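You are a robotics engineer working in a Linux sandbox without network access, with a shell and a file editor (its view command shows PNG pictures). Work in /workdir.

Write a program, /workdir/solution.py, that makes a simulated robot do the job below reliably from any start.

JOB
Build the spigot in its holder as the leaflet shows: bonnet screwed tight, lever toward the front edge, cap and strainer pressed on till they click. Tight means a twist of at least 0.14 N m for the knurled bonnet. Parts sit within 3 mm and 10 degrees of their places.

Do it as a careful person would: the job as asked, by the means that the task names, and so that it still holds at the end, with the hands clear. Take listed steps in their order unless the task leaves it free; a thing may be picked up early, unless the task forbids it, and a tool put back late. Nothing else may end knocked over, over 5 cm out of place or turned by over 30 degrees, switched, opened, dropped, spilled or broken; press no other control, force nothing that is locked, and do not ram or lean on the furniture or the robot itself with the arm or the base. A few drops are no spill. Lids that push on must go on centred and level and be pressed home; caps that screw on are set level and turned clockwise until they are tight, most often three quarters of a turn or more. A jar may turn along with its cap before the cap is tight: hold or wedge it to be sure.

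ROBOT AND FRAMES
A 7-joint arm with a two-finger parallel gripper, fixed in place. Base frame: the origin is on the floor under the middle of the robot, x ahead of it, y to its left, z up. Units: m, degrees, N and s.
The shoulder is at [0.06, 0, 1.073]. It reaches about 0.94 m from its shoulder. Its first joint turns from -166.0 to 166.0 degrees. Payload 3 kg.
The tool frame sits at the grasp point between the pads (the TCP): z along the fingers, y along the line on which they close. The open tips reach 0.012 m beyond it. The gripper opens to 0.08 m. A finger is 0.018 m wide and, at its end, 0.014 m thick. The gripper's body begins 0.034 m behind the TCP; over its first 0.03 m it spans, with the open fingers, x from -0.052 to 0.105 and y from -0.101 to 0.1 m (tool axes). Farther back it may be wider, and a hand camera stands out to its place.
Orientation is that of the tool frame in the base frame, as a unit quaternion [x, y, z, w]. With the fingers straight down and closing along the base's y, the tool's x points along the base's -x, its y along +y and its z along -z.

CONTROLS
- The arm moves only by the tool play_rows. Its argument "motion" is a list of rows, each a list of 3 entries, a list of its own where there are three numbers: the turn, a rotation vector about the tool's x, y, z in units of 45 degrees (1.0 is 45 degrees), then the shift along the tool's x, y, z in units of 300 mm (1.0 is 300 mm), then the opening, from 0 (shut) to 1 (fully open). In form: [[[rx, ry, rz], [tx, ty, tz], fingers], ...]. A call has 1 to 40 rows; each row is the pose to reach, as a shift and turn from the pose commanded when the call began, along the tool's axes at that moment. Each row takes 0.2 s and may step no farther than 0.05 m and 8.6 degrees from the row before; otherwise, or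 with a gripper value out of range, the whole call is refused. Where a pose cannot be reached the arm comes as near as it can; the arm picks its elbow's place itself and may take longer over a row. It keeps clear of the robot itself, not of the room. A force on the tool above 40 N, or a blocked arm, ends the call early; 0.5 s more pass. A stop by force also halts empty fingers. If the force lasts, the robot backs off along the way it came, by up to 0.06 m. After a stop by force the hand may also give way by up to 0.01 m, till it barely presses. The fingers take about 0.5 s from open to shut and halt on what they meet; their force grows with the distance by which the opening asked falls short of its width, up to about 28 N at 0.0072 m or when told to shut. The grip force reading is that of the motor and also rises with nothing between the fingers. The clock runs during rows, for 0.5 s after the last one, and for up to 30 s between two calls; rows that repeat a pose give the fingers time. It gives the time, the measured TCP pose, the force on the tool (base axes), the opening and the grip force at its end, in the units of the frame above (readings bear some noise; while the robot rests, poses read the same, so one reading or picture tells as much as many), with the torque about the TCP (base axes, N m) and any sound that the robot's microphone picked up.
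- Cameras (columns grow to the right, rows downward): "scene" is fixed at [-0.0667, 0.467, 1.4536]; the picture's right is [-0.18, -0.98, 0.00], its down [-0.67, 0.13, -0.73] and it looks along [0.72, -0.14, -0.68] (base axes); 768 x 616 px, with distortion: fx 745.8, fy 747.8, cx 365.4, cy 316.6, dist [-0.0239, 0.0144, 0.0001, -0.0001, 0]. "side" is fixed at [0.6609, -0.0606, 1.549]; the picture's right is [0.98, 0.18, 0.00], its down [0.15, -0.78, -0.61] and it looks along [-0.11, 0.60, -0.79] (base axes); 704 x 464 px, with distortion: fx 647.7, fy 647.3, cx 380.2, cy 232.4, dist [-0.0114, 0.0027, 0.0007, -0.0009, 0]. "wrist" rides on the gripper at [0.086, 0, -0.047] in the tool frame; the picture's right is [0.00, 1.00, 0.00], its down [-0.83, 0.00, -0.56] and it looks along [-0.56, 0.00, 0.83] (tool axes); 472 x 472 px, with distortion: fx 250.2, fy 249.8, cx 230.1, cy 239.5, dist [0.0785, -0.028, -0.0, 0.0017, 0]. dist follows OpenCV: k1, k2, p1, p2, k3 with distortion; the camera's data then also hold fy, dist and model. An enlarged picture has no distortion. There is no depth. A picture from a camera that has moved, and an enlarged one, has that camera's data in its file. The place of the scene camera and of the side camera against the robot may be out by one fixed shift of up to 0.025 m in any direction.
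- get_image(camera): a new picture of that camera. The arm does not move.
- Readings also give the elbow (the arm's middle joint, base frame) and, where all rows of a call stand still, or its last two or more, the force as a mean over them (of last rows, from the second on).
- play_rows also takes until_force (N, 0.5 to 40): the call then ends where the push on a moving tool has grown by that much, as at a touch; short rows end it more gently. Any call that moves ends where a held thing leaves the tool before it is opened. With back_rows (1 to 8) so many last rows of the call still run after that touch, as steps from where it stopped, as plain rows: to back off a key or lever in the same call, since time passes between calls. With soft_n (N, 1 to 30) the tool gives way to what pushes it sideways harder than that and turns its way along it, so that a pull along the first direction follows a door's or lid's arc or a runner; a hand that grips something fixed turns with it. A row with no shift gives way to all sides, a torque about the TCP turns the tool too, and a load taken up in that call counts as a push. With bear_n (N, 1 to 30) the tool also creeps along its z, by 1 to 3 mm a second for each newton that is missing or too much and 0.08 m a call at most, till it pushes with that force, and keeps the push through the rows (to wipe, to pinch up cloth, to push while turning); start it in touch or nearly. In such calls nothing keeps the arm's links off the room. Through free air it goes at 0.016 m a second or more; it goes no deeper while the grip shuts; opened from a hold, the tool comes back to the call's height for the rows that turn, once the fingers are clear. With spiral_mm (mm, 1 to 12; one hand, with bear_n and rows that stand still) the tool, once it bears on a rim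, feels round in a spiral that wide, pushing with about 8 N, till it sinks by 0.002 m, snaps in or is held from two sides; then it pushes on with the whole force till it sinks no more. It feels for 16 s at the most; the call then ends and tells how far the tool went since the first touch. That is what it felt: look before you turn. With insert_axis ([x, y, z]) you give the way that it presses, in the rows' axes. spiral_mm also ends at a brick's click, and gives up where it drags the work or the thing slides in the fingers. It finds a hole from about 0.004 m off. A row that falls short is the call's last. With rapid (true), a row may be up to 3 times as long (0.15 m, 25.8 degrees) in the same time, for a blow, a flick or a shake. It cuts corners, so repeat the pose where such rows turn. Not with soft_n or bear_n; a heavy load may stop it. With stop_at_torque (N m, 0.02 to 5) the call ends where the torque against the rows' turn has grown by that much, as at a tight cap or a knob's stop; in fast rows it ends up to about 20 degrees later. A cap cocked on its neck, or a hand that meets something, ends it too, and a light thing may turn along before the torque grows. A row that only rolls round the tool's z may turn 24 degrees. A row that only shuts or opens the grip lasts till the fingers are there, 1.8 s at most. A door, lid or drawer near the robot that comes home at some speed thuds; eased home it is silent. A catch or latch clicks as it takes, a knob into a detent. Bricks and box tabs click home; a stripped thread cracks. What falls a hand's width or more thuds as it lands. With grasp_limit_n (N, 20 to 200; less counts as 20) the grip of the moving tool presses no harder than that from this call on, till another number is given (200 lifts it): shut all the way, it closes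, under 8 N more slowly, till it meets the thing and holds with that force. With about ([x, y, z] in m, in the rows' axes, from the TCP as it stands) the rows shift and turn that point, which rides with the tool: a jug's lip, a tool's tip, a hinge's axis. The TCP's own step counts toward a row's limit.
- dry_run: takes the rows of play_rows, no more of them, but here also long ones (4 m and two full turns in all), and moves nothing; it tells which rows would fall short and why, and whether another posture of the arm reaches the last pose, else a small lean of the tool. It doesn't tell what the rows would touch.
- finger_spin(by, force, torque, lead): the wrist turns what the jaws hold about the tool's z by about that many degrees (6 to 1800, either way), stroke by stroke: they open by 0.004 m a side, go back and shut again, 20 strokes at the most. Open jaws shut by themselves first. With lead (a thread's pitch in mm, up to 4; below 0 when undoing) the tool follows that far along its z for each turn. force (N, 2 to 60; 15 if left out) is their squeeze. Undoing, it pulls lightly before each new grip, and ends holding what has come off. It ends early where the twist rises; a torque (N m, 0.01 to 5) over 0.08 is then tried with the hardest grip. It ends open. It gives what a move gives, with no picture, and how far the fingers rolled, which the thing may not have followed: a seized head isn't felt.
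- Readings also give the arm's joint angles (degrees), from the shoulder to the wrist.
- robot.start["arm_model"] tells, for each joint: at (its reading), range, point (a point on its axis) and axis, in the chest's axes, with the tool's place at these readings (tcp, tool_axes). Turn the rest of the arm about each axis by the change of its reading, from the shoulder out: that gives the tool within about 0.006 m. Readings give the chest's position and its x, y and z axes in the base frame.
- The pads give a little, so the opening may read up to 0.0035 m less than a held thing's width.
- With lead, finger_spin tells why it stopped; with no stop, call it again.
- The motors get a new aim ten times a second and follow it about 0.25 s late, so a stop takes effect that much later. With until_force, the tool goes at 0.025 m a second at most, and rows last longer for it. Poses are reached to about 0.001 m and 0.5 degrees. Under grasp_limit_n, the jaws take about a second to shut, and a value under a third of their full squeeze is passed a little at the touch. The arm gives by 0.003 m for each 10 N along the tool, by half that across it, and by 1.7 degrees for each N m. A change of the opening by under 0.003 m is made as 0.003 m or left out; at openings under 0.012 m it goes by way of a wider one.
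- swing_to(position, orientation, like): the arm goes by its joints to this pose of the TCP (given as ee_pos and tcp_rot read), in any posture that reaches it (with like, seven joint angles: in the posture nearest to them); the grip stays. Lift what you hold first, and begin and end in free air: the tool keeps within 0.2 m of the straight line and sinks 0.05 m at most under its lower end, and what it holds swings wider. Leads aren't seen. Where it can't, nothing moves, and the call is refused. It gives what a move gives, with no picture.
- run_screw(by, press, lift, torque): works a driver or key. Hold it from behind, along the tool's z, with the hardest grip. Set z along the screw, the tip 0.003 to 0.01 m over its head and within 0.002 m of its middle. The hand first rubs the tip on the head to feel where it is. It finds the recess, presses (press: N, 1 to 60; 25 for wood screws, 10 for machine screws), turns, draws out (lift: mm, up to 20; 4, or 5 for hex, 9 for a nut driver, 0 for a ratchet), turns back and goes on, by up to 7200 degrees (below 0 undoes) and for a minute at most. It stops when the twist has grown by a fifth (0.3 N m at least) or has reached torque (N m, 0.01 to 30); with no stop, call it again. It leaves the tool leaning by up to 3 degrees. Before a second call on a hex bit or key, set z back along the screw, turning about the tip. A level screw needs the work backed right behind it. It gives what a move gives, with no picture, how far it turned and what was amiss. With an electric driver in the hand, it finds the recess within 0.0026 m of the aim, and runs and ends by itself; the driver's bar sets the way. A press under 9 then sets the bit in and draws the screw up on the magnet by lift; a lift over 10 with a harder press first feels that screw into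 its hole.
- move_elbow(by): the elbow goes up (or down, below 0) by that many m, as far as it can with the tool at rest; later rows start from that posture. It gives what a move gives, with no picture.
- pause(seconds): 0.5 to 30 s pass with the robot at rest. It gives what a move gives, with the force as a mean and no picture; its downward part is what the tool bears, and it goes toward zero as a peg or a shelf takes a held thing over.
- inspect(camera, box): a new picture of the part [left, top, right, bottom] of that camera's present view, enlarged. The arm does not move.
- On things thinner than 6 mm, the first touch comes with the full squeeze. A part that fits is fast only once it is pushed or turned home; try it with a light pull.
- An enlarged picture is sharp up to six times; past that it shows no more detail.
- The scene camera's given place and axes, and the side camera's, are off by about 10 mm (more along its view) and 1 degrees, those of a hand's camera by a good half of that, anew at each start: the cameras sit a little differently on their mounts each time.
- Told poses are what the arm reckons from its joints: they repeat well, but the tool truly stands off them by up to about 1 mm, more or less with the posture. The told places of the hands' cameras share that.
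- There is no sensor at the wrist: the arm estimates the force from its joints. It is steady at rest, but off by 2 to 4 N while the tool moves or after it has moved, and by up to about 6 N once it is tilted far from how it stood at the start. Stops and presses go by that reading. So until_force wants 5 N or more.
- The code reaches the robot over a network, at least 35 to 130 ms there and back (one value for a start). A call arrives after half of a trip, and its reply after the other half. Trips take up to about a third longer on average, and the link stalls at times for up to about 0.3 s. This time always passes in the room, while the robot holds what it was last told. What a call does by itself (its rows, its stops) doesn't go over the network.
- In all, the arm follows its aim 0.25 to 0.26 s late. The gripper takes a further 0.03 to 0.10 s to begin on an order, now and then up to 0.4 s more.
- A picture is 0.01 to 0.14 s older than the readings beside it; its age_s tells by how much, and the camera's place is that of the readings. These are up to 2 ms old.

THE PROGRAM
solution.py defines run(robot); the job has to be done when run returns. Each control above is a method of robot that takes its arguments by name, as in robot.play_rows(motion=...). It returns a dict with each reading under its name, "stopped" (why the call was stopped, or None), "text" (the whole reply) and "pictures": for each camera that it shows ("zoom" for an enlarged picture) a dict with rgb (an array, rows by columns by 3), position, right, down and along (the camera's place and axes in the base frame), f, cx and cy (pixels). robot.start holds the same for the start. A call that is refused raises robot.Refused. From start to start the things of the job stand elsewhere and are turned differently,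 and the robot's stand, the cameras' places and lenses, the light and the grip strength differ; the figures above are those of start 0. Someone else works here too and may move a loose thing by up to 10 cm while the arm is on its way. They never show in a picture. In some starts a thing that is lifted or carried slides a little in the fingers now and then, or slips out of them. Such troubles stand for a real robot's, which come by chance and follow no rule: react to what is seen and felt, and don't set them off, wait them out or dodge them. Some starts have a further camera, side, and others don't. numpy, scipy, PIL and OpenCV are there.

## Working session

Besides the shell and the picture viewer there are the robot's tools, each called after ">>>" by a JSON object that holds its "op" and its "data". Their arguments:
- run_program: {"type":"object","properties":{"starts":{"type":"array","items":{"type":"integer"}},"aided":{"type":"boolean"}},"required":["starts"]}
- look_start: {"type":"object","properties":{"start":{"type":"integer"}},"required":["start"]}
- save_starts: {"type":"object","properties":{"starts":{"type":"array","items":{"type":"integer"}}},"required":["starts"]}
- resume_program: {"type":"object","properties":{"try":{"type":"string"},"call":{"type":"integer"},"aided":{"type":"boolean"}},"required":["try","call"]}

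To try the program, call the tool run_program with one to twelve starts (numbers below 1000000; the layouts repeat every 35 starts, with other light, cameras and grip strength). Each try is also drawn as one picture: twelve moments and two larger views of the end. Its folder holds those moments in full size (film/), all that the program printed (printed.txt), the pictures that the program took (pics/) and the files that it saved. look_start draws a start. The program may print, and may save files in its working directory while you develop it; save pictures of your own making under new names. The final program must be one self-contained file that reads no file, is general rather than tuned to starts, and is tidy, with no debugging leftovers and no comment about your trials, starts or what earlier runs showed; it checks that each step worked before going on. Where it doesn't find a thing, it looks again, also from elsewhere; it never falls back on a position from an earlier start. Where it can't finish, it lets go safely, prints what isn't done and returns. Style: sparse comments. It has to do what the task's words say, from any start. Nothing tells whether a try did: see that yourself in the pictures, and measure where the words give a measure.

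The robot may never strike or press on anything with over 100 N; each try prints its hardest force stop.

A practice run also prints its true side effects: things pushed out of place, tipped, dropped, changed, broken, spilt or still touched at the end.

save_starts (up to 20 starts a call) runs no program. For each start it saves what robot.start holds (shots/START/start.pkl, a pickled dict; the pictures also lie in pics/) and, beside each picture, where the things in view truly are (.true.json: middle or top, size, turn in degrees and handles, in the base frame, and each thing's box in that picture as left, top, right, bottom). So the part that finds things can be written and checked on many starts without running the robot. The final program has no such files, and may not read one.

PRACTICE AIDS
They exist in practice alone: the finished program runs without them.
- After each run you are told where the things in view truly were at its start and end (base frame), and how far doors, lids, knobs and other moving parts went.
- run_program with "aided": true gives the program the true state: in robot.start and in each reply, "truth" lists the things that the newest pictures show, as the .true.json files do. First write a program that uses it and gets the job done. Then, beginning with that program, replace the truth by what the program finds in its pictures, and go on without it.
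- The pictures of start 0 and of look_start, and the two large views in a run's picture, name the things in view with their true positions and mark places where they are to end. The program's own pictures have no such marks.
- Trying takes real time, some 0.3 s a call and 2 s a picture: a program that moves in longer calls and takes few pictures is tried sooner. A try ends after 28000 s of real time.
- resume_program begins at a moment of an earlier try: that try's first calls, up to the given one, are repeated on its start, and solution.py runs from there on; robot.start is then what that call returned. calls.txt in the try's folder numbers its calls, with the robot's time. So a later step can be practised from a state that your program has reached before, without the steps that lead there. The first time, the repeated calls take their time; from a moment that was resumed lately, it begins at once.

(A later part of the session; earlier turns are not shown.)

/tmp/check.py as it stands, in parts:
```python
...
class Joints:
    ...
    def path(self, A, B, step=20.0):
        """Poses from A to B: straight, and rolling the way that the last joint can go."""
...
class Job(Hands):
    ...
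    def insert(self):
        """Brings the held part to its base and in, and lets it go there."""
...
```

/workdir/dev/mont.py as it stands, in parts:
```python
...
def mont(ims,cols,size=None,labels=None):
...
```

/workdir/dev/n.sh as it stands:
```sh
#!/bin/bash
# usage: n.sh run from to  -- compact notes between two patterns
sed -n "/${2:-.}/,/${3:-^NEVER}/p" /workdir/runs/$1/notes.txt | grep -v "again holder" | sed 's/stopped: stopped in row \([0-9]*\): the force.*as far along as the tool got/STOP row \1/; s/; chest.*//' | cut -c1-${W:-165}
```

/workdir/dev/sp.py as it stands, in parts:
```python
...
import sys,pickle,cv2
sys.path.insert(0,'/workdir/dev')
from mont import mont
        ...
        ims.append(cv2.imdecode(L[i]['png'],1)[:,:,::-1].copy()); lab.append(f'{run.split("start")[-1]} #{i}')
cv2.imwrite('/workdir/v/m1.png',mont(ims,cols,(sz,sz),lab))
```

```bash
cd /workdir && cat > dev/wide.py <<'E'
# wide overview pictures per run: after the opening survey they mean that a part was looked for again
import sys,glob,json,os,numpy as np
for run in sorted(glob.glob(f'/workdir/runs/{sys.argv[1]}_start*')):
    js=sorted(glob.glob(run+'/pics/*_zoom.json')); out=[]
    for j in js:
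        d=json.load(open(j))
        if d['f']<420 and d['position'][2]>1.08: out.append(int(os.path.basename(j)[:3]))
    print(os.path.basename(run),len(js),out)
E
python3 dev/wide.py 068; cat dev/mont.py; grep -n "inspect" runs/068_start143/calls.txt | head -5; ls runs/068_start143/pics | grep png | sed -n 4,12p
```

```text
068_start140 201 [5, 23, 42, 50, 285, 400]
068_start141 187 [5, 23, 44, 68]
068_start142 180 [5, 23, 46]
068_start143 223 [5, 23, 45, 64, 133, 287]
068_start144 189 [5, 24, 44, 112]
068_start145 221 [5, 23, 44, 76, 126]
068_start146 170 [5, 23, 46, 274]
068_start147 175 [5, 23, 44, 53]
068_start148 190 [5, 12, 31, 52, 290]
068_start149 179 [5, 11, 29, 47]
068_start150 185 [5, 23, 44]
068_start151 174 [5, 23, 43]
import cv2,sys,numpy as np
def mont(ims,cols,size=None,labels=None):
    out=[]
    for i,im in enumerate(ims):
        if size: 
            s=min(size[0]/im.shape[1],size[1]/im.shape[0])
            r=cv2.resize(im,None,fx=s,fy=s,interpolation=cv2.INTER_AREA if s<1 else cv2.INTER_CUBIC)
            im=np.zeros((size[1],size[0],3),np.uint8); im[:r.shape[0],:r.shape[1]]=r[:size[1],:size[0]]
        im=im.copy()
        if labels: cv2.putText(im,str(labels[i]),(4,16),0,0.5,(0,255,255),1)
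        out.append(im)
    while len(out)%cols: out.append(np.zeros_like(out[0]))
    return np.vstack([np.hstack(out[i:i+cols]) for i in range(0,len(out),cols)])
if __name__=='__main__':
    o,cols,w,h=sys.argv[1],int(sys.argv[2]),int(sys.argv[3]),int(sys.argv[4])
    fs=sys.argv[5:]
    cv2.imwrite(o,mont([cv2.imread(f) for f in fs],cols,(w,h),[f[-28:] for f in fs]))
4:4 5.5 s inspect
5:5 5.7 s inspect
6:6 6.2 s inspect
7:7 6.4 s inspect
9:9 9.8 s inspect
005_zoom.png
006_zoom.png
007_zoom.png
008_zoom.png
010_zoom.png
014_zoom.png
018_zoom.png
023_zoom.png
024_zoom.png
```

```bash
cd /workdir && cat > dev/before.py <<'E'
# usage: before.py NNN start:call ...  -> the pictures just before, and after, each call
import sys,glob,os,cv2
sys.path.insert(0,'/workdir/dev')
from mont import mont
ims,lab=[],[]
for a in sys.argv[2:]:
    s,c=a.split(':'); fs=sorted(glob.glob(f'/workdir/runs/{sys.argv[1]}_start{s}/pics/*_zoom.png'))
    k=[int(os.path.basename(f)[:3]) for f in fs].index(int(c))
    for f in fs[k-5:k+3]: ims.append(cv2.imread(f)); lab.append(f'{s} #{os.path.basename(f)[:3]}')
cv2.imwrite('/workdir/v/m1.png',mont(ims,8,(170,170),lab))
E
python3 dev/before.py 068 140:285 140:400 141:68 143:64 143:133 143:287 && cp v/m1.png v/m2.png && python3 dev/before.py 068 144:112 145:76 145:126 146:274 147:53 148:290
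```

```text
(no output)
```

View /workdir/v/m2.png

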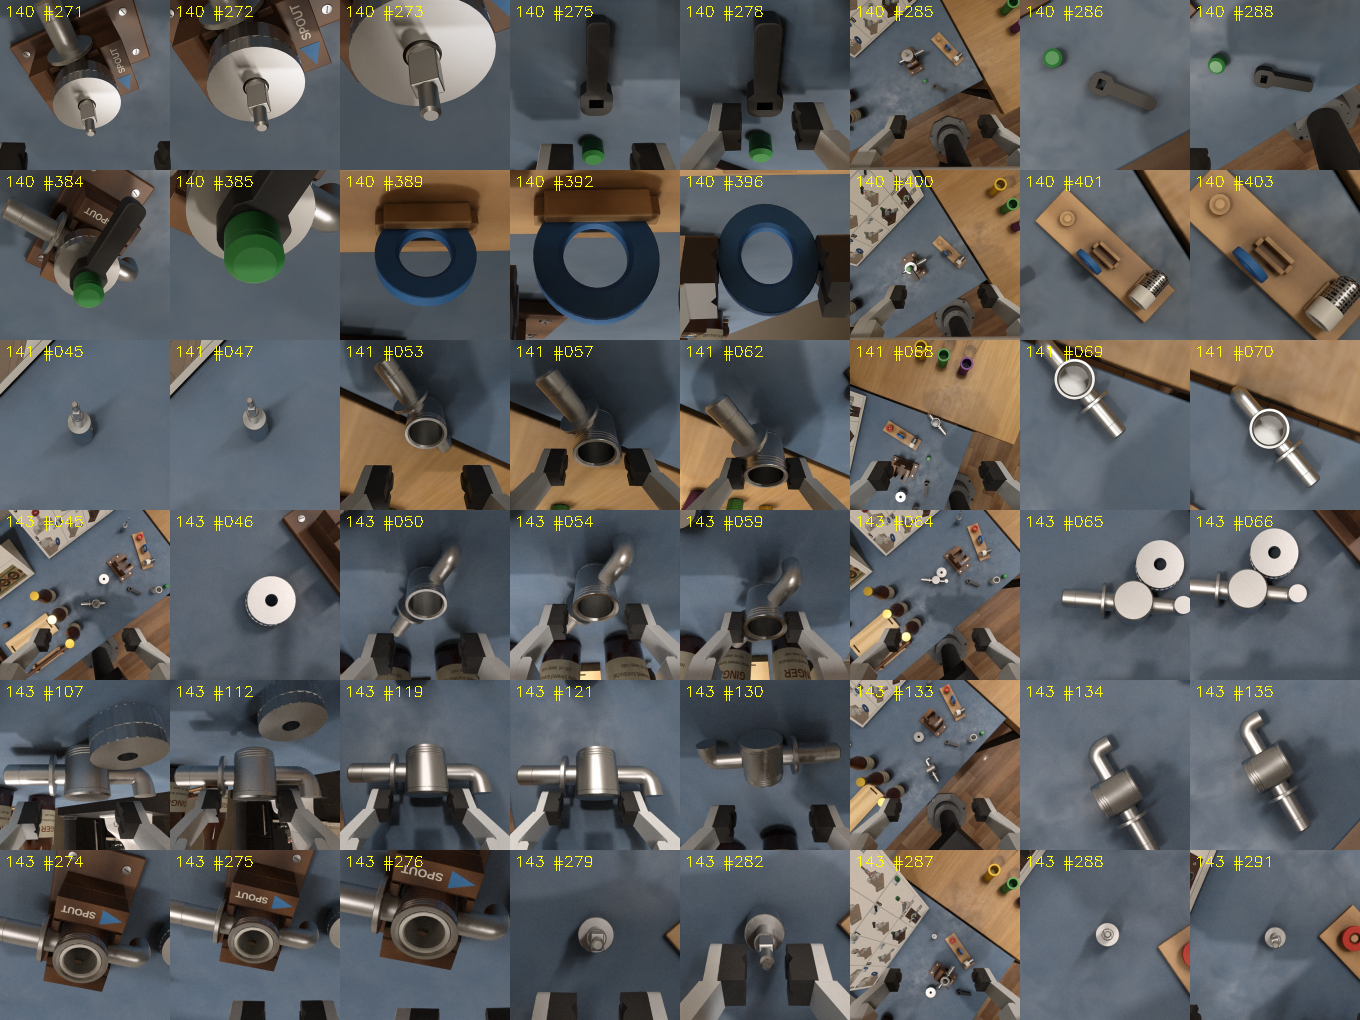

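View /workdir/v/m1.png

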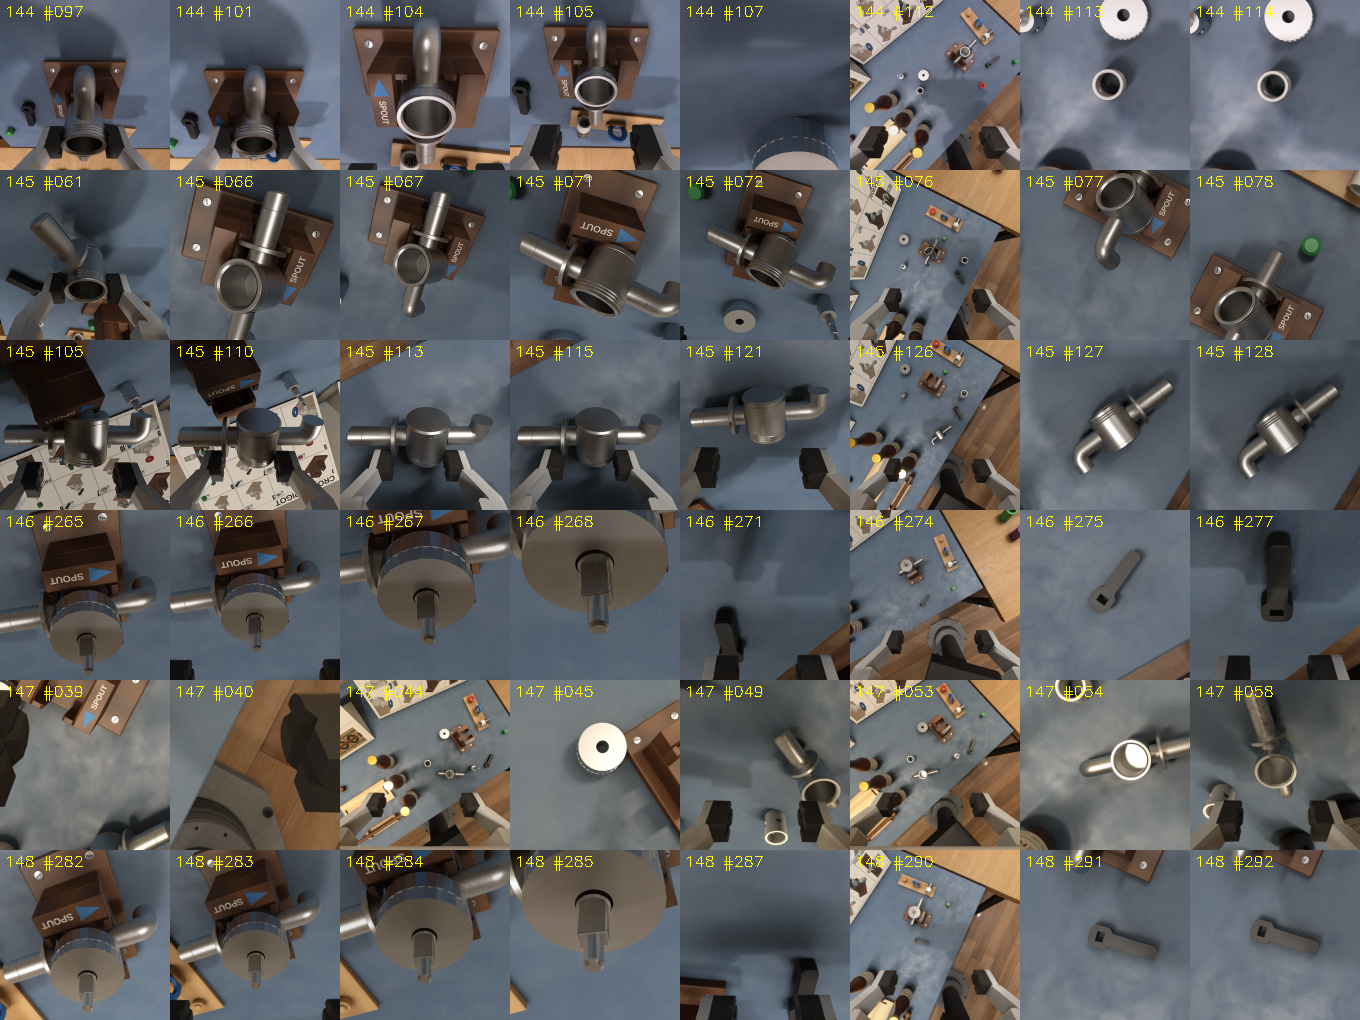

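>>> {"op": "run_program", "data": {"starts": [152,153,154,155,156,157,158,159,160,161,162,163]}}

```text
start 152: the program ran to its end; ended at 709 s after 420 calls; force stops 0; side effects: none; picture: runs/069_start152/film.png
truly, at the start (base frame, m): spigot body middle [0.373, 0.364, 0.758], turned 88.0 degrees; valve liner middle [0.527, 0.646, 0.755], turned 34.0 degrees; valve core middle [0.375, 0.517, 0.773], turned 94.0 degrees; stem seal middle [0.596, 0.524, 0.755], turned 27.0 degrees; spigot lever middle [0.543, 0.342, 0.746], turned -115.0 degrees; shank gasket middle [0.62, 0.475, 0.762], turned -63.0 degrees; knurled bonnet middle [0.288, 0.618, 0.75], turned 151.0 degrees; stem cap middle [0.615, 0.346, 0.748], turned 137.0 degrees; mesh strainer middle [0.65, 0.426, 0.757], turned -167.0 degrees; gift bottle middle [0.173, 0.5, 0.812], turned 0.0 degrees; gift bottle middle [0.173, 0.415, 0.812], turned -25.0 degrees; gift bottle middle [0.173, 0.585, 0.812], turned 25.0 degrees; carrying handle middle [0.005, 0.376, 0.761], turned 90.0 degrees; carrier base middle [0.005, 0.495, 0.746], turned 0.0 degrees; handle rest middle [0.005, 0.375, 0.749], turned 0.0 degrees; handle knob middle [-0.055, 0.6, 0.75], turned 0.0 degrees
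truly, at the end (base frame, m): spigot body middle [0.485, 0.504, 0.792], turned 1.0 degrees; valve liner middle [0.484, 0.504, 0.793], turned 92.0 degrees; valve core middle [0.484, 0.504, 0.811], turned 0.0 degrees; stem seal middle [0.485, 0.504, 0.811], turned 67.0 degrees; spigot lever middle [0.485, 0.483, 0.829], turned 0.0 degrees; shank gasket middle [0.515, 0.504, 0.793], turned -89.0 degrees; knurled bonnet middle [0.485, 0.504, 0.812], turned 89.0 degrees; stem cap middle [0.484, 0.504, 0.843], turned 152.0 degrees; mesh strainer middle [0.552, 0.505, 0.792], turned -90.0 degrees; gift bottle middle [0.173, 0.415, 0.812], turned -25.0 degrees; gift bottle middle [0.173, 0.5, 0.812], turned 0.0 degrees; gift bottle middle [0.173, 0.585, 0.812], turned 25.0 degrees; parts rest middle [0.621, 0.474, 0.748], turned 27.0 degrees
The spigot is built.

start 153: the program ran to its end; ended at 900 s after 471 calls; force stops 0; side effects: none; picture: runs/069_start153/film.png
truly, at the start (base frame, m): spigot body middle [0.314, 0.473, 0.758], turned -118.0 degrees; valve liner middle [0.512, 0.606, 0.755], turned -125.0 degrees; valve core middle [0.299, 0.566, 0.773], turned 113.0 degrees; stem seal middle [0.591, 0.618, 0.755], turned 3.0 degrees; spigot lever middle [0.469, 0.439, 0.746], turned -135.0 degrees; shank gasket middle [0.595, 0.563, 0.762], turned -87.0 degrees; knurled bonnet middle [0.225, 0.656, 0.75], turned -86.0 degrees; stem cap middle [0.509, 0.503, 0.748], turned -164.0 degrees; mesh strainer middle [0.603, 0.506, 0.757], turned 170.0 degrees; gift bottle middle [0.123, 0.515, 0.812], turned -25.0 degrees; gift bottle middle [0.123, 0.6, 0.812], turned 0.0 degrees; parts rest middle [0.595, 0.562, 0.748], turned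 3.0 degrees; gift bottle middle [0.123, 0.685, 0.812], turned 25.0 degrees
truly, at the end (base frame, m): spigot body middle [0.433, 0.605, 0.792], turned 0.0 degrees; valve liner middle [0.433, 0.606, 0.793], turned -180.0 degrees; valve core middle [0.433, 0.606, 0.811], turned -178.0 degrees; stem seal middle [0.433, 0.605, 0.811], turned 38.0 degrees; spigot lever middle [0.434, 0.584, 0.829], turned 2.0 degrees; shank gasket middle [0.463, 0.606, 0.792], turned 90.0 degrees; knurled bonnet middle [0.433, 0.605, 0.812], turned -14.0 degrees; stem cap middle [0.433, 0.606, 0.843], turned -157.0 degrees; mesh strainer middle [0.5, 0.606, 0.792], turned 100.0 degrees; gift bottle middle [0.123, 0.515, 0.812], turned -25.0 degrees; gift bottle middle [0.123, 0.6, 0.812], turned 0.0 degrees; gift bottle middle [0.123, 0.685, 0.812], turned 25.0 degrees; parts rest middle [0.595, 0.563, 0.748], turned 3.0 degrees
The spigot is built.

start 154: the program ran to its end; ended at 745 s after 421 calls; force stops 0; side effects: none; picture: runs/069_start154/film.png
truly, at the start (base frame, m): spigot body middle [0.048, 0.653, 0.758], turned 12.0 degrees; valve liner middle [0.16, 0.639, 0.755], turned -30.0 degrees; valve core middle [0.067, 0.561, 0.773], turned -139.0 degrees; stem seal middle [0.359, 0.805, 0.755], turned 11.0 degrees; spigot lever middle [0.286, 0.555, 0.746], turned 88.0 degrees; shank gasket middle [0.37, 0.751, 0.762], turned -79.0 degrees; knurled bonnet middle [0.097, 0.728, 0.75], turned -42.0 degrees; stem cap middle [0.403, 0.586, 0.748], turned -18.0 degrees; mesh strainer middle [0.385, 0.696, 0.757], turned 178.0 degrees; gift bottle middle [-0.077, 0.615, 0.812], turned -25.0 degrees; gift bottle middle [-0.077, 0.7,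 0.812], turned 0.0 degrees
truly, at the end (base frame, m): spigot body middle [0.233, 0.706, 0.792], turned 0.0 degrees; valve liner middle [0.233, 0.706, 0.793], turned 0.0 degrees; valve core middle [0.233, 0.706, 0.811], turned -178.0 degrees; stem seal middle [0.233, 0.706, 0.811], turned -93.0 degrees; spigot lever middle [0.233, 0.685, 0.829], turned 2.0 degrees; shank gasket middle [0.263, 0.706, 0.792], turned 90.0 degrees; knurled bonnet middle [0.233, 0.706, 0.812], turned -47.0 degrees; stem cap middle [0.233, 0.706, 0.843], turned -11.0 degrees; mesh strainer middle [0.3, 0.705, 0.792], turned 90.0 degrees; gift bottle middle [-0.077, 0.615, 0.812], turned -25.0 degrees; gift bottle middle [-0.077, 0.7, 0.812], turned 0.0 degrees; parts rest middle [0.37, 0.75, 0.748], turned 11.0 degrees
The spigot is built.

start 155: the program ran to its end; ended at 907 s after 491 calls; force stops 0; side effects: none; picture: runs/069_start155/film.png
truly, at the start (base frame, m): spigot body middle [0.636, 0.55, 0.758], turned -123.0 degrees; valve liner middle [0.564, 0.309, 0.755], turned -158.0 degrees; valve core middle [0.655, 0.456, 0.773], turned 143.0 degrees; stem seal middle [0.745, 0.523, 0.755], turned 3.0 degrees; spigot lever middle [0.663, 0.393, 0.746], turned 16.0 degrees; shank gasket middle [0.747, 0.468, 0.762], turned -87.0 degrees; knurled bonnet middle [0.49, 0.449, 0.75], turned 81.0 degrees; stem cap middle [0.641, 0.325, 0.748], turned -22.0 degrees; mesh strainer middle [0.754, 0.411, 0.757], turned 169.0 degrees; gift bottle middle [0.273, 0.365, 0.812], turned -25.0 degrees; gift bottle middle [0.273, 0.45, 0.812], turned 0.0 degrees
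truly, at the end (base frame, m): spigot body middle [0.584, 0.455, 0.792], turned 0.0 degrees; valve liner middle [0.584, 0.456, 0.793], turned 180.0 degrees; valve core middle [0.584, 0.456, 0.811], turned -178.0 degrees; stem seal middle [0.584, 0.456, 0.811], turned 176.0 degrees; spigot lever middle [0.585, 0.435, 0.828], turned 2.0 degrees; shank gasket middle [0.614, 0.455, 0.792], turned -90.0 degrees; knurled bonnet middle [0.584, 0.455, 0.812], turned 12.0 degrees; stem cap middle [0.584, 0.456, 0.843], turned -15.0 degrees; mesh strainer middle [0.651, 0.455, 0.792], turned -90.0 degrees; gift bottle middle [0.273, 0.365, 0.812], turned -25.0 degrees; gift bottle middle [0.273, 0.45, 0.812], turned 0.0 degrees; gift bottle middle [0.273, 0.535, 0.812], turned 25.0 degrees; carrying handle middle [0.105, 0.326, 0.761], turned 90.0 degrees
The spigot is built.

start 156: the program ran to its end; ended at 709 s after 408 calls; force stops 0; side effects: none; picture: runs/069_start156/film.png
truly, at the start (base frame, m): spigot body middle [0.172, 0.66, 0.758], turned -95.0 degrees; valve liner middle [0.412, 0.74, 0.755], turned 86.0 degrees; valve core middle [0.086, 0.545, 0.773], turned 161.0 degrees; stem seal middle [0.488, 0.663, 0.755], turned -34.0 degrees; spigot lever middle [0.332, 0.475, 0.746], turned -164.0 degrees; shank gasket middle [0.457, 0.617, 0.762], turned -124.0 degrees; knurled bonnet middle [0.343, 0.733, 0.75], turned 99.0 degrees; stem cap middle [0.441, 0.489, 0.748], turned -6.0 degrees; mesh strainer middle [0.429, 0.567, 0.757], turned 133.0 degrees; gift bottle middle [0.023, 0.515, 0.812], turned -25.0 degrees; gift bottle middle [0.023, 0.6, 0.812], turned 0.0 degrees; carrying handle middle [-0.145, 0.476, 0.761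], turned 90.0 degrees; handle rest middle [-0.145, 0.475, 0.749], turned 0.0 degrees; gift bottle middle [0.023, 0.685, 0.812], turned 25.0 degrees; carrier base middle [-0.145, 0.595, 0.746], turned 0.0 degrees; handle knob middle [-0.205, 0.7, 0.75], turned 0.0 degrees
truly, at the end (base frame, m): spigot body middle [0.334, 0.605, 0.792], turned 0.0 degrees; valve liner middle [0.334, 0.606, 0.793], turned 1.0 degrees; valve core middle [0.334, 0.606, 0.811], turned 177.0 degrees; stem seal middle [0.334, 0.605, 0.811], turned 2.0 degrees; spigot lever middle [0.333, 0.584, 0.829], turned -3.0 degrees; shank gasket middle [0.364, 0.605, 0.792], turned -90.0 degrees; knurled bonnet middle [0.334, 0.605, 0.812], turned 68.0 degrees; stem cap middle [0.334, 0.606, 0.843], turned 10.0 degrees; mesh strainer middle [0.401, 0.605, 0.792], turned 90.0 degrees; gift bottle middle [0.023, 0.515, 0.812], turned -25.0 degrees; gift bottle middle [0.023, 0.6, 0.812], turned 0.0 degrees; parts rest middle [0.457, 0.616, 0.748], turned -34.0 degrees; gift bottle middle [0.023, 0.685, 0.812], turned 25.0 degrees
The spigot is built.

start 157: the program ran to its end; ended at 881 s after 468 calls; force stops 0; side effects: none; picture: runs/069_start157/film.png
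truly, at the start (base frame, m): spigot body middle [0.459, 0.383, 0.758], turned 90.0 degrees; valve liner middle [0.645, 0.342, 0.755], turned 144.0 degrees; valve core middle [0.629, 0.39, 0.773], turned -40.0 degrees; stem seal middle [0.748, 0.546, 0.755], turned -6.0 degrees; spigot lever middle [0.537, 0.369, 0.746], turned -12.0 degrees; shank gasket middle [0.742, 0.492, 0.762], turned -96.0 degrees; knurled bonnet middle [0.475, 0.493, 0.75], turned 29.0 degrees; stem cap middle [0.697, 0.351, 0.748], turned -108.0 degrees; mesh strainer middle [0.741, 0.434, 0.757], turned 161.0 degrees
truly, at the end (base frame, m): spigot body middle [0.583, 0.505, 0.792], turned 1.0 degrees; valve liner middle [0.583, 0.505, 0.793], turned -179.0 degrees; valve core middle [0.583, 0.506, 0.811], turned -1.0 degrees; stem seal middle [0.584, 0.506, 0.811], turned -28.0 degrees; spigot lever middle [0.583, 0.484, 0.828], turned -1.0 degrees; shank gasket middle [0.613, 0.506, 0.792], turned 91.0 degrees; knurled bonnet middle [0.583, 0.505, 0.812], turned -20.0 degrees; stem cap middle [0.583, 0.506, 0.843], turned -98.0 degrees; mesh strainer middle [0.65, 0.507, 0.792], turned 91.0 degrees; gift bottle middle [0.273, 0.415, 0.812], turned -25.0 degrees; gift bottle middle [0.273, 0.5, 0.812], turned 0.0 degrees; gift bottle middle [0.273, 0.585, 0.812], turned 25.0 degrees; carrying handle middle [0.105, 0.376, 0.761], turned 90.0 degrees; handle rest middle [0.105, 0.375, 0.749], turned 0.0 degrees
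The spigot is built.

start 158: the program ran to its end; ended at 680 s after 422 calls; force stops 0; side effects: none; picture: runs/069_start158/film.png
truly, at the start (base frame, m): spigot body middle [0.459, 0.644, 0.758], turned -164.0 degrees; valve liner middle [0.389, 0.724, 0.755], turned -69.0 degrees; valve core middle [0.316, 0.47, 0.773], turned 120.0 degrees; stem seal middle [0.536, 0.597, 0.755], turned -41.0 degrees; spigot lever middle [0.226, 0.53, 0.746], turned 171.0 degrees; shank gasket middle [0.5, 0.556, 0.762], turned -131.0 degrees; knurled bonnet middle [0.284, 0.576, 0.75], turned -123.0 degrees; stem cap middle [0.334, 0.329, 0.748], turned -23.0 degrees; mesh strainer middle [0.466, 0.51, 0.757], turned 125.0 degrees; berry infuser middle [0.643, 0.156, 0.763], turned -45.0 degrees; trial jar middle [0.705, 0.094, 0.787], turned -45.0 degrees; mint infuser middle [0.707, 0.219, 0.763], turned -45.0 degrees; trial jar middle [0.769, 0.158, 0.787], turned -45.0 degrees; ginger infuser middle [0.771, 0.283, 0.763], turned -45.0 degrees; trial jar middle [0.832, 0.221, 0.787], turned -45.0 degrees
truly, at the end (base frame, m): spigot body middle [0.381, 0.545, 0.792], turned -44.0 degrees; valve liner middle [0.381, 0.545, 0.793], turned -44.0 degrees; valve core middle [0.381, 0.545, 0.811], turned 133.0 degrees; stem seal middle [0.381, 0.545, 0.811], turned 3.0 degrees; spigot lever middle [0.366, 0.531, 0.829], turned -46.0 degrees; shank gasket middle [0.402, 0.524, 0.791], turned -134.0 degrees; knurled bonnet middle [0.381, 0.545, 0.812], turned -141.0 degrees; stem cap middle [0.381, 0.545, 0.843], turned 5.0 degrees; mesh strainer middle [0.429, 0.499, 0.792], turned 46.0 degrees; parts rest middle [0.499, 0.555, 0.748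], turned -41.0 degrees; gift bottle middle [0.098, 0.701, 0.812], turned -70.0 degrees; gift bottle middle [0.158, 0.762, 0.812], turned -45.0 degrees
The spigot is built.

start 159: the program ran to its end; ended at 732 s after 440 calls; force stops 0; side effects: none; picture: runs/069_start159/film.png
truly, at the start (base frame, m): spigot body middle [0.241, 0.42, 0.758], turned -10.0 degrees; valve liner middle [0.342, 0.653, 0.755], turned 30.0 degrees; valve core middle [0.124, 0.563, 0.773], turned -126.0 degrees; stem seal middle [0.44, 0.585, 0.755], turned -10.0 degrees; spigot lever middle [0.409, 0.377, 0.746], turned -29.0 degrees; shank gasket middle [0.43, 0.53, 0.762], turned -100.0 degrees; knurled bonnet middle [0.267, 0.631, 0.75], turned -107.0 degrees; stem cap middle [0.507, 0.495, 0.748], turned 16.0 degrees; mesh strainer middle [0.424, 0.474, 0.757], turned 156.0 degrees
truly, at the end (base frame, m): spigot body middle [0.333, 0.504, 0.792], turned 0.0 degrees; valve liner middle [0.334, 0.505, 0.793], turned -1.0 degrees; valve core middle [0.333, 0.505, 0.811], turned 2.0 degrees; stem seal middle [0.333, 0.504, 0.811], turned -92.0 degrees; spigot lever middle [0.334, 0.484, 0.828], turned 2.0 degrees; shank gasket middle [0.363, 0.504, 0.792], turned 90.0 degrees; knurled bonnet middle [0.333, 0.504, 0.812], turned -101.0 degrees; stem cap middle [0.333, 0.505, 0.843], turned 74.0 degrees; mesh strainer middle [0.4, 0.504, 0.792], turned -90.0 degrees; parts rest middle [0.43, 0.53, 0.748], turned -10.0 degrees; gift bottle middle [0.023, 0.415, 0.812], turned -25.0 degrees; gift bottle middle [0.023, 0.5, 0.812], turned 0.0 degrees; gift bottle middle [0.023, 0.585, 0.812], turned 25.0 degrees; spigot leaflet middle [0.33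, 0.833, 0.873], turned 6.0 degrees
The spigot is built.

start 160: the program ran to its end; ended at 700 s after 424 calls; force stops 0; side effects: none; picture: runs/069_start160/film.png
truly, at the start (base frame, m): spigot body middle [0.224, 0.603, 0.758], turned -131.0 degrees; valve liner middle [0.241, 0.402, 0.755], turned 94.0 degrees; valve core middle [0.387, 0.386, 0.773], turned 166.0 degrees; stem seal middle [0.58, 0.696, 0.755], turned -9.0 degrees; spigot lever middle [0.562, 0.51, 0.746], turned -94.0 degrees; shank gasket middle [0.571, 0.642, 0.762], turned -99.0 degrees; knurled bonnet middle [0.416, 0.675, 0.75], turned -31.0 degrees; stem cap middle [0.593, 0.422, 0.748], turned -11.0 degrees; mesh strainer middle [0.567, 0.585, 0.757], turned 157.0 degrees; gift bottle middle [0.123, 0.465, 0.812], turned -25.0 degrees; gift bottle middle [0.123, 0.55, 0.812], turned 0.0 degrees; carrying handle middle [-0.045, 0.426, 0.761], turned 90.0 degrees; handle rest middle [-0.045, 0.425, 0.749], turned 0.0 degrees; carrier base middle [-0.045, 0.545, 0.746], turned 0.0 degrees; gift bottle middle [0.123, 0.635, 0.812], turned 25.0 degrees; handle knob middle [-0.105, 0.65, 0.75], turned 0.0 degrees
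truly, at the end (base frame, m): spigot body middle [0.433, 0.555, 0.792], turned 0.0 degrees; valve liner middle [0.433, 0.555, 0.793], turned 90.0 degrees; valve core middle [0.433, 0.555, 0.811], turned 180.0 degrees; stem seal middle [0.434, 0.555, 0.811], turned -132.0 degrees; spigot lever middle [0.433, 0.534, 0.828], turned 0.0 degrees; shank gasket middle [0.463, 0.555, 0.792], turned -90.0 degrees; knurled bonnet middle [0.433, 0.555, 0.812], turned -5.0 degrees; stem cap middle [0.433, 0.555, 0.843], turned 9.0 degrees; mesh strainer middle [0.5, 0.555, 0.792], turned -90.0 degrees; gift bottle middle [0.123, 0.465, 0.812], turned -25.0 degrees; gift bottle middle [0.123, 0.55, 0.812], turned 0.0 degrees; gift bottle middle [0.123, 0.635, 0.812], turned 25.0 degrees; parts rest middle [0.571, 0.641, 0.748], turned -9.0 degrees
The spigot is built.

start 161: the program ran to its end; ended at 813 s after 454 calls; force stops 0; side effects: none; picture: runs/069_start161/film.png
truly, at the start (base frame, m): spigot body middle [0.326, 0.498, 0.758], turned 124.0 degrees; valve liner middle [0.706, 0.582, 0.755], turned -26.0 degrees; valve core middle [0.518, 0.417, 0.773], turned 151.0 degrees; stem seal middle [0.601, 0.632, 0.755], turned 20.0 degrees; spigot lever middle [0.561, 0.443, 0.746], turned 172.0 degrees; shank gasket middle [0.62, 0.581, 0.762], turned -70.0 degrees; knurled bonnet middle [0.437, 0.594, 0.75], turned -67.0 degrees; stem cap middle [0.613, 0.46, 0.748], turned 26.0 degrees; mesh strainer middle [0.644, 0.529, 0.757], turned -173.0 degrees; gift bottle middle [0.223, 0.465, 0.812], turned -25.0 degrees; gift bottle middle [0.223, 0.55, 0.812], turned 0.0 degrees
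truly, at the end (base frame, m): spigot body middle [0.535, 0.554, 0.792], turned 0.0 degrees; valve liner middle [0.535, 0.555, 0.793], turned -1.0 degrees; valve core middle [0.535, 0.555, 0.811], turned -179.0 degrees; stem seal middle [0.535, 0.555, 0.811], turned -34.0 degrees; spigot lever middle [0.535, 0.533, 0.828], turned 1.0 degrees; shank gasket middle [0.565, 0.554, 0.792], turned 90.0 degrees; knurled bonnet middle [0.535, 0.554, 0.812], turned -95.0 degrees; stem cap middle [0.535, 0.555, 0.843], turned 22.0 degrees; mesh strainer middle [0.602, 0.554, 0.792], turned 106.0 degrees; gift bottle middle [0.223, 0.465, 0.812], turned -25.0 degrees; gift bottle middle [0.223, 0.55, 0.812], turned 0.0 degrees; gift bottle middle [0.223, 0.635, 0.812], turned 25.0 degrees; carrying handle middle [0.055, 0.426, 0.761], turned 90.0 degrees; parts rest middle [0.62, 0.58, 0.748], turned 20.0 degrees
The spigot is built.

start 162: the program ran to its end; ended at 747 s after 430 calls; force stops 0; side effects: none; picture: runs/069_start162/film.png
truly, at the start (base frame, m): spigot body middle [0.677, 0.01, 0.758], turned -94.0 degrees; valve liner middle [0.777, -0.299, 0.755], turned 63.0 degrees; valve core middle [0.769, -0.156, 0.773], turned 14.0 degrees; stem seal middle [0.933, -0.057, 0.755], turned -52.0 degrees; spigot lever middle [0.667, -0.114, 0.746], turned -138.0 degrees; shank gasket middle [0.889, -0.09, 0.762], turned -142.0 degrees; knurled bonnet middle [0.753, 0.105, 0.75], turned -64.0 degrees; stem cap middle [0.721, -0.213, 0.748], turned -57.0 degrees; mesh strainer middle [0.847, -0.129, 0.757], turned 114.0 degrees; gift bottle middle [0.486, 0.1, 0.812], turned -70.0 degrees; gift bottle middle [0.547, 0.161, 0.812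], turned -45.0 degrees; carrying handle middle [0.34, 0.192, 0.761], turned 45.0 degrees; handle rest middle [0.339, 0.191, 0.749], turned -45.0 degrees; gift bottle middle [0.607, 0.221, 0.812], turned -20.0 degrees; carrier base middle [0.424, 0.276, 0.746], turned -45.0 degrees; handle knob middle [0.456, 0.392, 0.75], turned -45.0 degrees
truly, at the end (base frame, m): spigot body middle [0.769, -0.056, 0.792], turned -45.0 degrees; valve liner middle [0.769, -0.056, 0.793], turned 45.0 degrees; valve core middle [0.769, -0.056, 0.811], turned -46.0 degrees; stem seal middle [0.769, -0.056, 0.811], turned -139.0 degrees; spigot lever middle [0.754, -0.071, 0.829], turned -46.0 degrees; shank gasket middle [0.79, -0.077, 0.792], turned 45.0 degrees; knurled bonnet middle [0.769, -0.055, 0.812], turned -79.0 degrees; stem cap middle [0.769, -0.056, 0.843], turned -35.0 degrees; mesh strainer middle [0.848, -0.129, 0.757], turned 101.0 degrees; gift bottle middle [0.486, 0.1, 0.812], turned -70.0 degrees; gift bottle middle [0.547, 0.161, 0.812], turned -45.0 degrees; gift bottle middle [0.607, 0.221, 0.812], turned -20.0 degrees; carrying handle middle [0.34, 0.192, 0.761], turned 45.0 degrees; handle rest middle [0.339, 0.191, 0.749], turned -45.0 degrees
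Not fitted: strainer.
Trouble: the strainer can't be reached.

start 163: the program ran to its end; ended at 657 s after 405 calls; force stops 0; side effects: none; picture: runs/069_start163/film.png
truly, at the start (base frame, m): spigot body middle [0.342, 0.43, 0.758], turned -87.0 degrees; valve liner middle [0.59, 0.466, 0.755], turned 16.0 degrees; valve core middle [0.306, 0.516, 0.773], turned -52.0 degrees; stem seal middle [0.511, 0.656, 0.755], turned -21.0 degrees; spigot lever middle [0.452, 0.459, 0.746], turned 77.0 degrees; shank gasket middle [0.491, 0.605, 0.762], turned -111.0 degrees; knurled bonnet middle [0.246, 0.578, 0.75], turned 84.0 degrees; stem cap middle [0.419, 0.394, 0.748], turned -16.0 degrees; mesh strainer middle [0.475, 0.55, 0.757], turned 146.0 degrees; gift bottle middle [0.073, 0.465, 0.812], turned -25.0 degrees; parts rest middle [0.491, 0.604, 0.748], turned -21.0 degrees
truly, at the end (base frame, m): spigot body middle [0.383, 0.556, 0.792], turned 0.0 degrees; valve liner middle [0.383, 0.556, 0.793], turned 0.0 degrees; valve core middle [0.383, 0.556, 0.811], turned -1.0 degrees; stem seal middle [0.383, 0.556, 0.811], turned 61.0 degrees; spigot lever middle [0.383, 0.535, 0.828], turned -1.0 degrees; shank gasket middle [0.413, 0.556, 0.793], turned -90.0 degrees; knurled bonnet middle [0.383, 0.556, 0.812], turned 79.0 degrees; stem cap middle [0.383, 0.556, 0.843], turned -10.0 degrees; mesh strainer middle [0.45, 0.556, 0.792], turned -90.0 degrees; gift bottle middle [0.073, 0.465, 0.812], turned -25.0 degrees; gift bottle middle [0.073, 0.55, 0.812], turned 0.0 degrees; parts rest middle [0.491, 0.604, 0.748], turned -21.0 degrees; gift bottle middle [0.073, 0.635, 0.812], turned 25.0 degrees
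The spigot is built.
```

```bash
cd /workdir && python3 dev/wide.py 069 | grep 162 && python3 - <<'E'
import sys,glob,os,cv2
sys.path.insert(0,'dev')
from mont import mont
fs=sorted(glob.glob('runs/069_start162/pics/*_zoom.png'))
n=[int(os.path.basename(f)[:3]) for f in fs]
sel=[f for f,k in zip(fs,n) if 22<=k<=100][:40]+fs[-8:]
cv2.imwrite('v/m1.png',mont([cv2.imread(f) for f in sel],8,(175,175),[os.path.basename(f)[:3] for f in sel]))
E
W=200 dev/n.sh 067_start127 "c35" "c90" | cut -c1-200 | head -70
```

```text
069_start162 175 [4, 12, 19, 37, 58, 391]
c35 spot [-60.0 -60.0 14.0 | z 0.001 0.002 1.000 yaw 44.9] None 0 #23
c39 spot [-135.0 85.0 14.0 | z 0.001 0.002 1.000 yaw 44.9] bonnet 0.68 #25
c40 spot [-126.9 100.9 15.1 | z 0.001 0.002 1.000 yaw 44.9] bonnet 0.70 #26
c40 DONE survey
c40 hemmed in seal
c40 seal plan lean 33 roll -176 G [-1.3 -1.3 10.0 | z 0.395 0.395 -0.829 yaw 45.0] 25.70
c43    stayed 0.73 [-0.2, -0.7, 0.2] moved 0.56 [-0.5, -1.0, -0.6]
c43 seal lies [931.6 -55.6 754.2 | z 0.014 0.018 1.000 yaw -51.9] 0.73 change [-0.23 -0.67 0.20 | 0.1 0.0 0.1] #27
c43 seal plan lean 29 roll -176 G [-1.1 -1.1 9.9 | z 0.343 0.343 -0.875 yaw 45.0] 25.70
c46    stayed 0.85 [-0.3, 0.4, 0.1] moved 0.85 [-0.3, 0.4, 0.1]
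c46 seal lies [931.7 -55.2 754.3 | z -0.000 0.000 1.000 yaw -52.0] 0.85 change [-0.25 0.36 0.09 | 0.0 -0.0 -0.0] #28
c50 in hand [-3.6 -0.2 8.4 | z 0.483 0.011 -0.875 yaw -179.6] 0.76 change [0.0, -0.4, -0.2] [0.5, 0.2, 0.6] open 24.20 22.90 #29
c50 seal set down at [-160.0 -145.0 5.8 | z -0.026 -0.239 0.971 yaw 84.5] settles [-160.0 -145.0 2.7 | z 0.001 0.002 1.000 yaw 84.6]
c54 in hand [-3.6 -0.2 8.7 | z 0.491 0.007 -0.871 yaw -179.8] 0.69 change [-0.0, 0.0, 0.3] [-0.2, -0.5, -0.2] open 24.20 22.80 #30
c55    STOP row 8 [-0.4, -1.1, 1.0]
c57 hemmed in strainer
c57 blocker core
c57 core plan lean 4 roll -43 G [0.2 0.1 46.8 | z -0.067 -0.018 -0.998 yaw -165.0] 10.00
c60    stayed 0.55 [-0.1, 0.6, 0.8] moved 0.55 [-0.1, 0.6, 0.8]
c60 core lies [768.4 -155.0 739.4 | z -0.001 -0.001 1.000 yaw -167.9] 0.64 change [-0.3 0.7 0.8 | z 0.007 -0.011 1.000 yaw 175.6] #31
c60 core plan lean 0 roll -39 G [0.0 0.0 46.2 | z -0.000 -0.000 -1.000 yaw 15.0] 10.00
c63    stayed 0.63 [-0.2, 0.4, 0.3] moved 0.63 [-0.2, 0.4, 0.3]
c63 core lies [768.6 -155.4 739.7 | z 0.002 0.000 1.000 yaw -165.9] 0.63 change [-0.17 0.36 0.30 | 0.0 -0.1 2.0] #32
c67 in hand [-0.7 0.5 46.8 | z -0.010 -0.015 -1.000 yaw 12.2] 0.69 change [-0.5, 0.1, 0.5] [-1.0, 0.5, -0.5] open 9.30 22.90 #33
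c67 core set down at [-140.0 -85.0 -0.7 | z 0.001 0.002 1.000 yaw -107.3] settles [-140.0 -85.0 -0.7 | z 0.001 0.002 1.000 yaw -107.3]
c70 in hand [-0.6 0.4 46.9 | z -0.015 -0.015 -1.000 yaw 11.8] 0.68 change [0.1, -0.0, 0.1] [0.0, 0.3, -0.5] open 9.30 23.00 #34
c74 AGAIN the core was in the way of the strainer
c74 strainer plan lean 6 roll -137 G [-8.2 0.0 11.6 | z 0.985 -0.000 0.174 yaw 180.0] 23.00
c77    stayed 0.60 [-0.4, 0.7, 0.1] moved 0.60 [-0.4, 0.7, 0.1]
c77 strainer lies [834.2 -112.1 758.2 | z 0.614 -0.787 -0.065 yaw 127.1] 0.60 change [-0.46 0.74 0.10 | 0.9 -0.1 0.1] #35
c77 strainer plan lean 6 roll -136 G [-7.2 0.0 11.7 | z 0.985 -0.000 0.174 yaw 180.0] 23.00
c80    stayed 0.62 [0.1, 0.0, -0.1] moved 0.62 [0.1, 0.0, -0.1]
c80 strainer lies [834.2 -112.1 758.1 | z 0.613 -0.789 -0.051 yaw 126.8] 0.63 change [0.09 0.03 -0.08 | 0.1 -0.8 0.0] #36
c84 in hand [-12.3 -0.3 4.9 | z 0.988 0.001 0.151 yaw -178.9] 0.55 change [0.1, -0.1, -0.1] [0.0, 0.3, -0.1] open 22.30 23.00 #37
c84 strainer set down at [-86.5 -128.6 11.8 | z -0.965 0.260 0.000 yaw -109.4] settles [-86.5 -128.6 11.8 | z -0.965 0.260 0.000 yaw -109.4]
c89 in hand [-12.6 -0.1 5.1 | z 0.989 -0.005 0.149 yaw -179.1] 0.56 change [-0.3, 0.2, 0.2] [0.0, 0.2, -0.3] open 22.30 22.80 #38
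c90    STOP row 8 [-0.3, 0.2, 0.8]
c351    stayed 0.34 [0.3, -0.4, 0.1] moved 0.34 [0.3, -0.4, 0.1]
c351 lever lies [769.6 -56.8 823.6 | z -0.000 -0.000 1.000 yaw 43.4] 0.34 change [0.24 -0.39 0.06 | -0.0 0.0 0.1] #136
c355    turned [-0.5, 0.3, -0.8] [4.0, -8.0, -3.0]
c359    again body [0.88 0.62 -0.00 | -0.0 -0.0 -3.0] 0.59 #138
c360    again core [-0.30 0.30 0.01 | -0.1 -0.0 0.9] 0.75 #139
c361 lever on base [0.20 0.23 0.95 | 2.0 0.7 1.8] 0.45 #140
c361 lever on base [0.46 0.73 0.74 | 4.0 -0.5 1.5] 0.64 #140
c361 lever yaw -0.53 core -2.01 []
c361 DONE lever
c361 cap plan lean 0 roll -63 G [-0.0 -0.0 14.0 | z 0.000 0.000 -1.000 yaw -135.0] 17.00
c363    stayed 0.80 [0.2, 0.2, 0.4] moved 0.80 [0.2, 0.2, 0.4]
c363 cap lies [720.30 -211.92 739.92 | 0.1 0.1 -0.3] 0.80 change [0.17 0.14 0.45 | 0.0 -0.2 -0.1] #141
c363 cap plan lean 0 roll -62 G [-0.0 -0.0 14.0 | z 0.000 0.000 -1.000 yaw -135.0] 17.00
c366    stayed 0.83 [0.2, 0.1, -0.2] moved 0.83 [0.2, 0.1, -0.2]
c366 cap lies [720.50 -211.83 739.71 | 0.1 -0.0 -0.3] 0.83 change [0.19 0.11 -0.21 | 0.1 -0.0 -0.0] #142
c370 in hand [-0.2 -0.0 14.3 | z 0.006 -0.002 -1.000 yaw -134.7] 0.78 change [-0.2, -0.8, 0.1] [-0.1, -0.2, -0.0] open 16.10 23.00 #143
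c370 cap deliver lean 0 roll -38 drop 1.5
c373 in hand [-0.4 -0.1 14.4 | z 0.008 -0.002 -1.000 yaw -134.7] 0.75 change [-0.2, -0.1, 0.0] [-0.0, -0.1, -0.0] open 16.10 22.60 #144
c375    again body [-0.22 0.09 0.00 | -0.0 0.0 -0.3] 0.58 #146
c376    again core [-0.09 -0.17 -0.00 | 0.1 -0.0 0.1] 0.68 #147
c378 in hand [-0.4 -0.1 14.4 | z 0.006 -0.001 -1.000 yaw -134.7] 0.79 change [0.0, 0.0, 0.0] [0.1, 0.1, 0.0] open 16.10 23.40 #148
c381 in hand [0.1 -0.1 14.2 | z 0.002 -0.001 -1.000 yaw -134.7] 0.77 change [0.5, -0.0, -0.2] [-0.0, 0.2, -0.0] open 16.10 23.40 #149
c381 cap inserted [-0.12 -0.36 1.39 | -0.2 0.1 0.0] [2.2, -0.1, 1.6] False
c385    again body [-0.18 -0.03 -0.00 | -0.0 -0.0 0.6] 0.60 #151
c386    again core [-0.00 0.00 0.00 | 0.0 -0.0 0.0] 0.00 #152
c387 cap on base [0.1 0.2 1.0 | z 0.006 0.003 1.000 yaw 34.4] 0.86 #153
c387 cap press lean 0 roll -33
c390    again body [0.15 -0.17 -0.00 | 0.0 -0.0 0.0] 0.58 #155
c392    push -4.7 lag -0.1 [-0.8, 1.1, 0.2] [-0.2, 0.4, 2.1] False
c393    push -2.1 lag 1.9 [-0.5, 1.3, 2.6] [0.1, 0.4, 1.6] False
c394    push -1.6 lag 4.2 [-1.2, 1.2, 8.4] [0.5, 0.2, 1.4] False
c395    push -1.4 lag 6.6 [0.0, 0.9, 12.5] [0.5, 0.1, 1.3] False
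c396    push -1.3 lag 9.0 [0.0, 1.0, 15.1] [0.4, -0.0, 1.2] False
```

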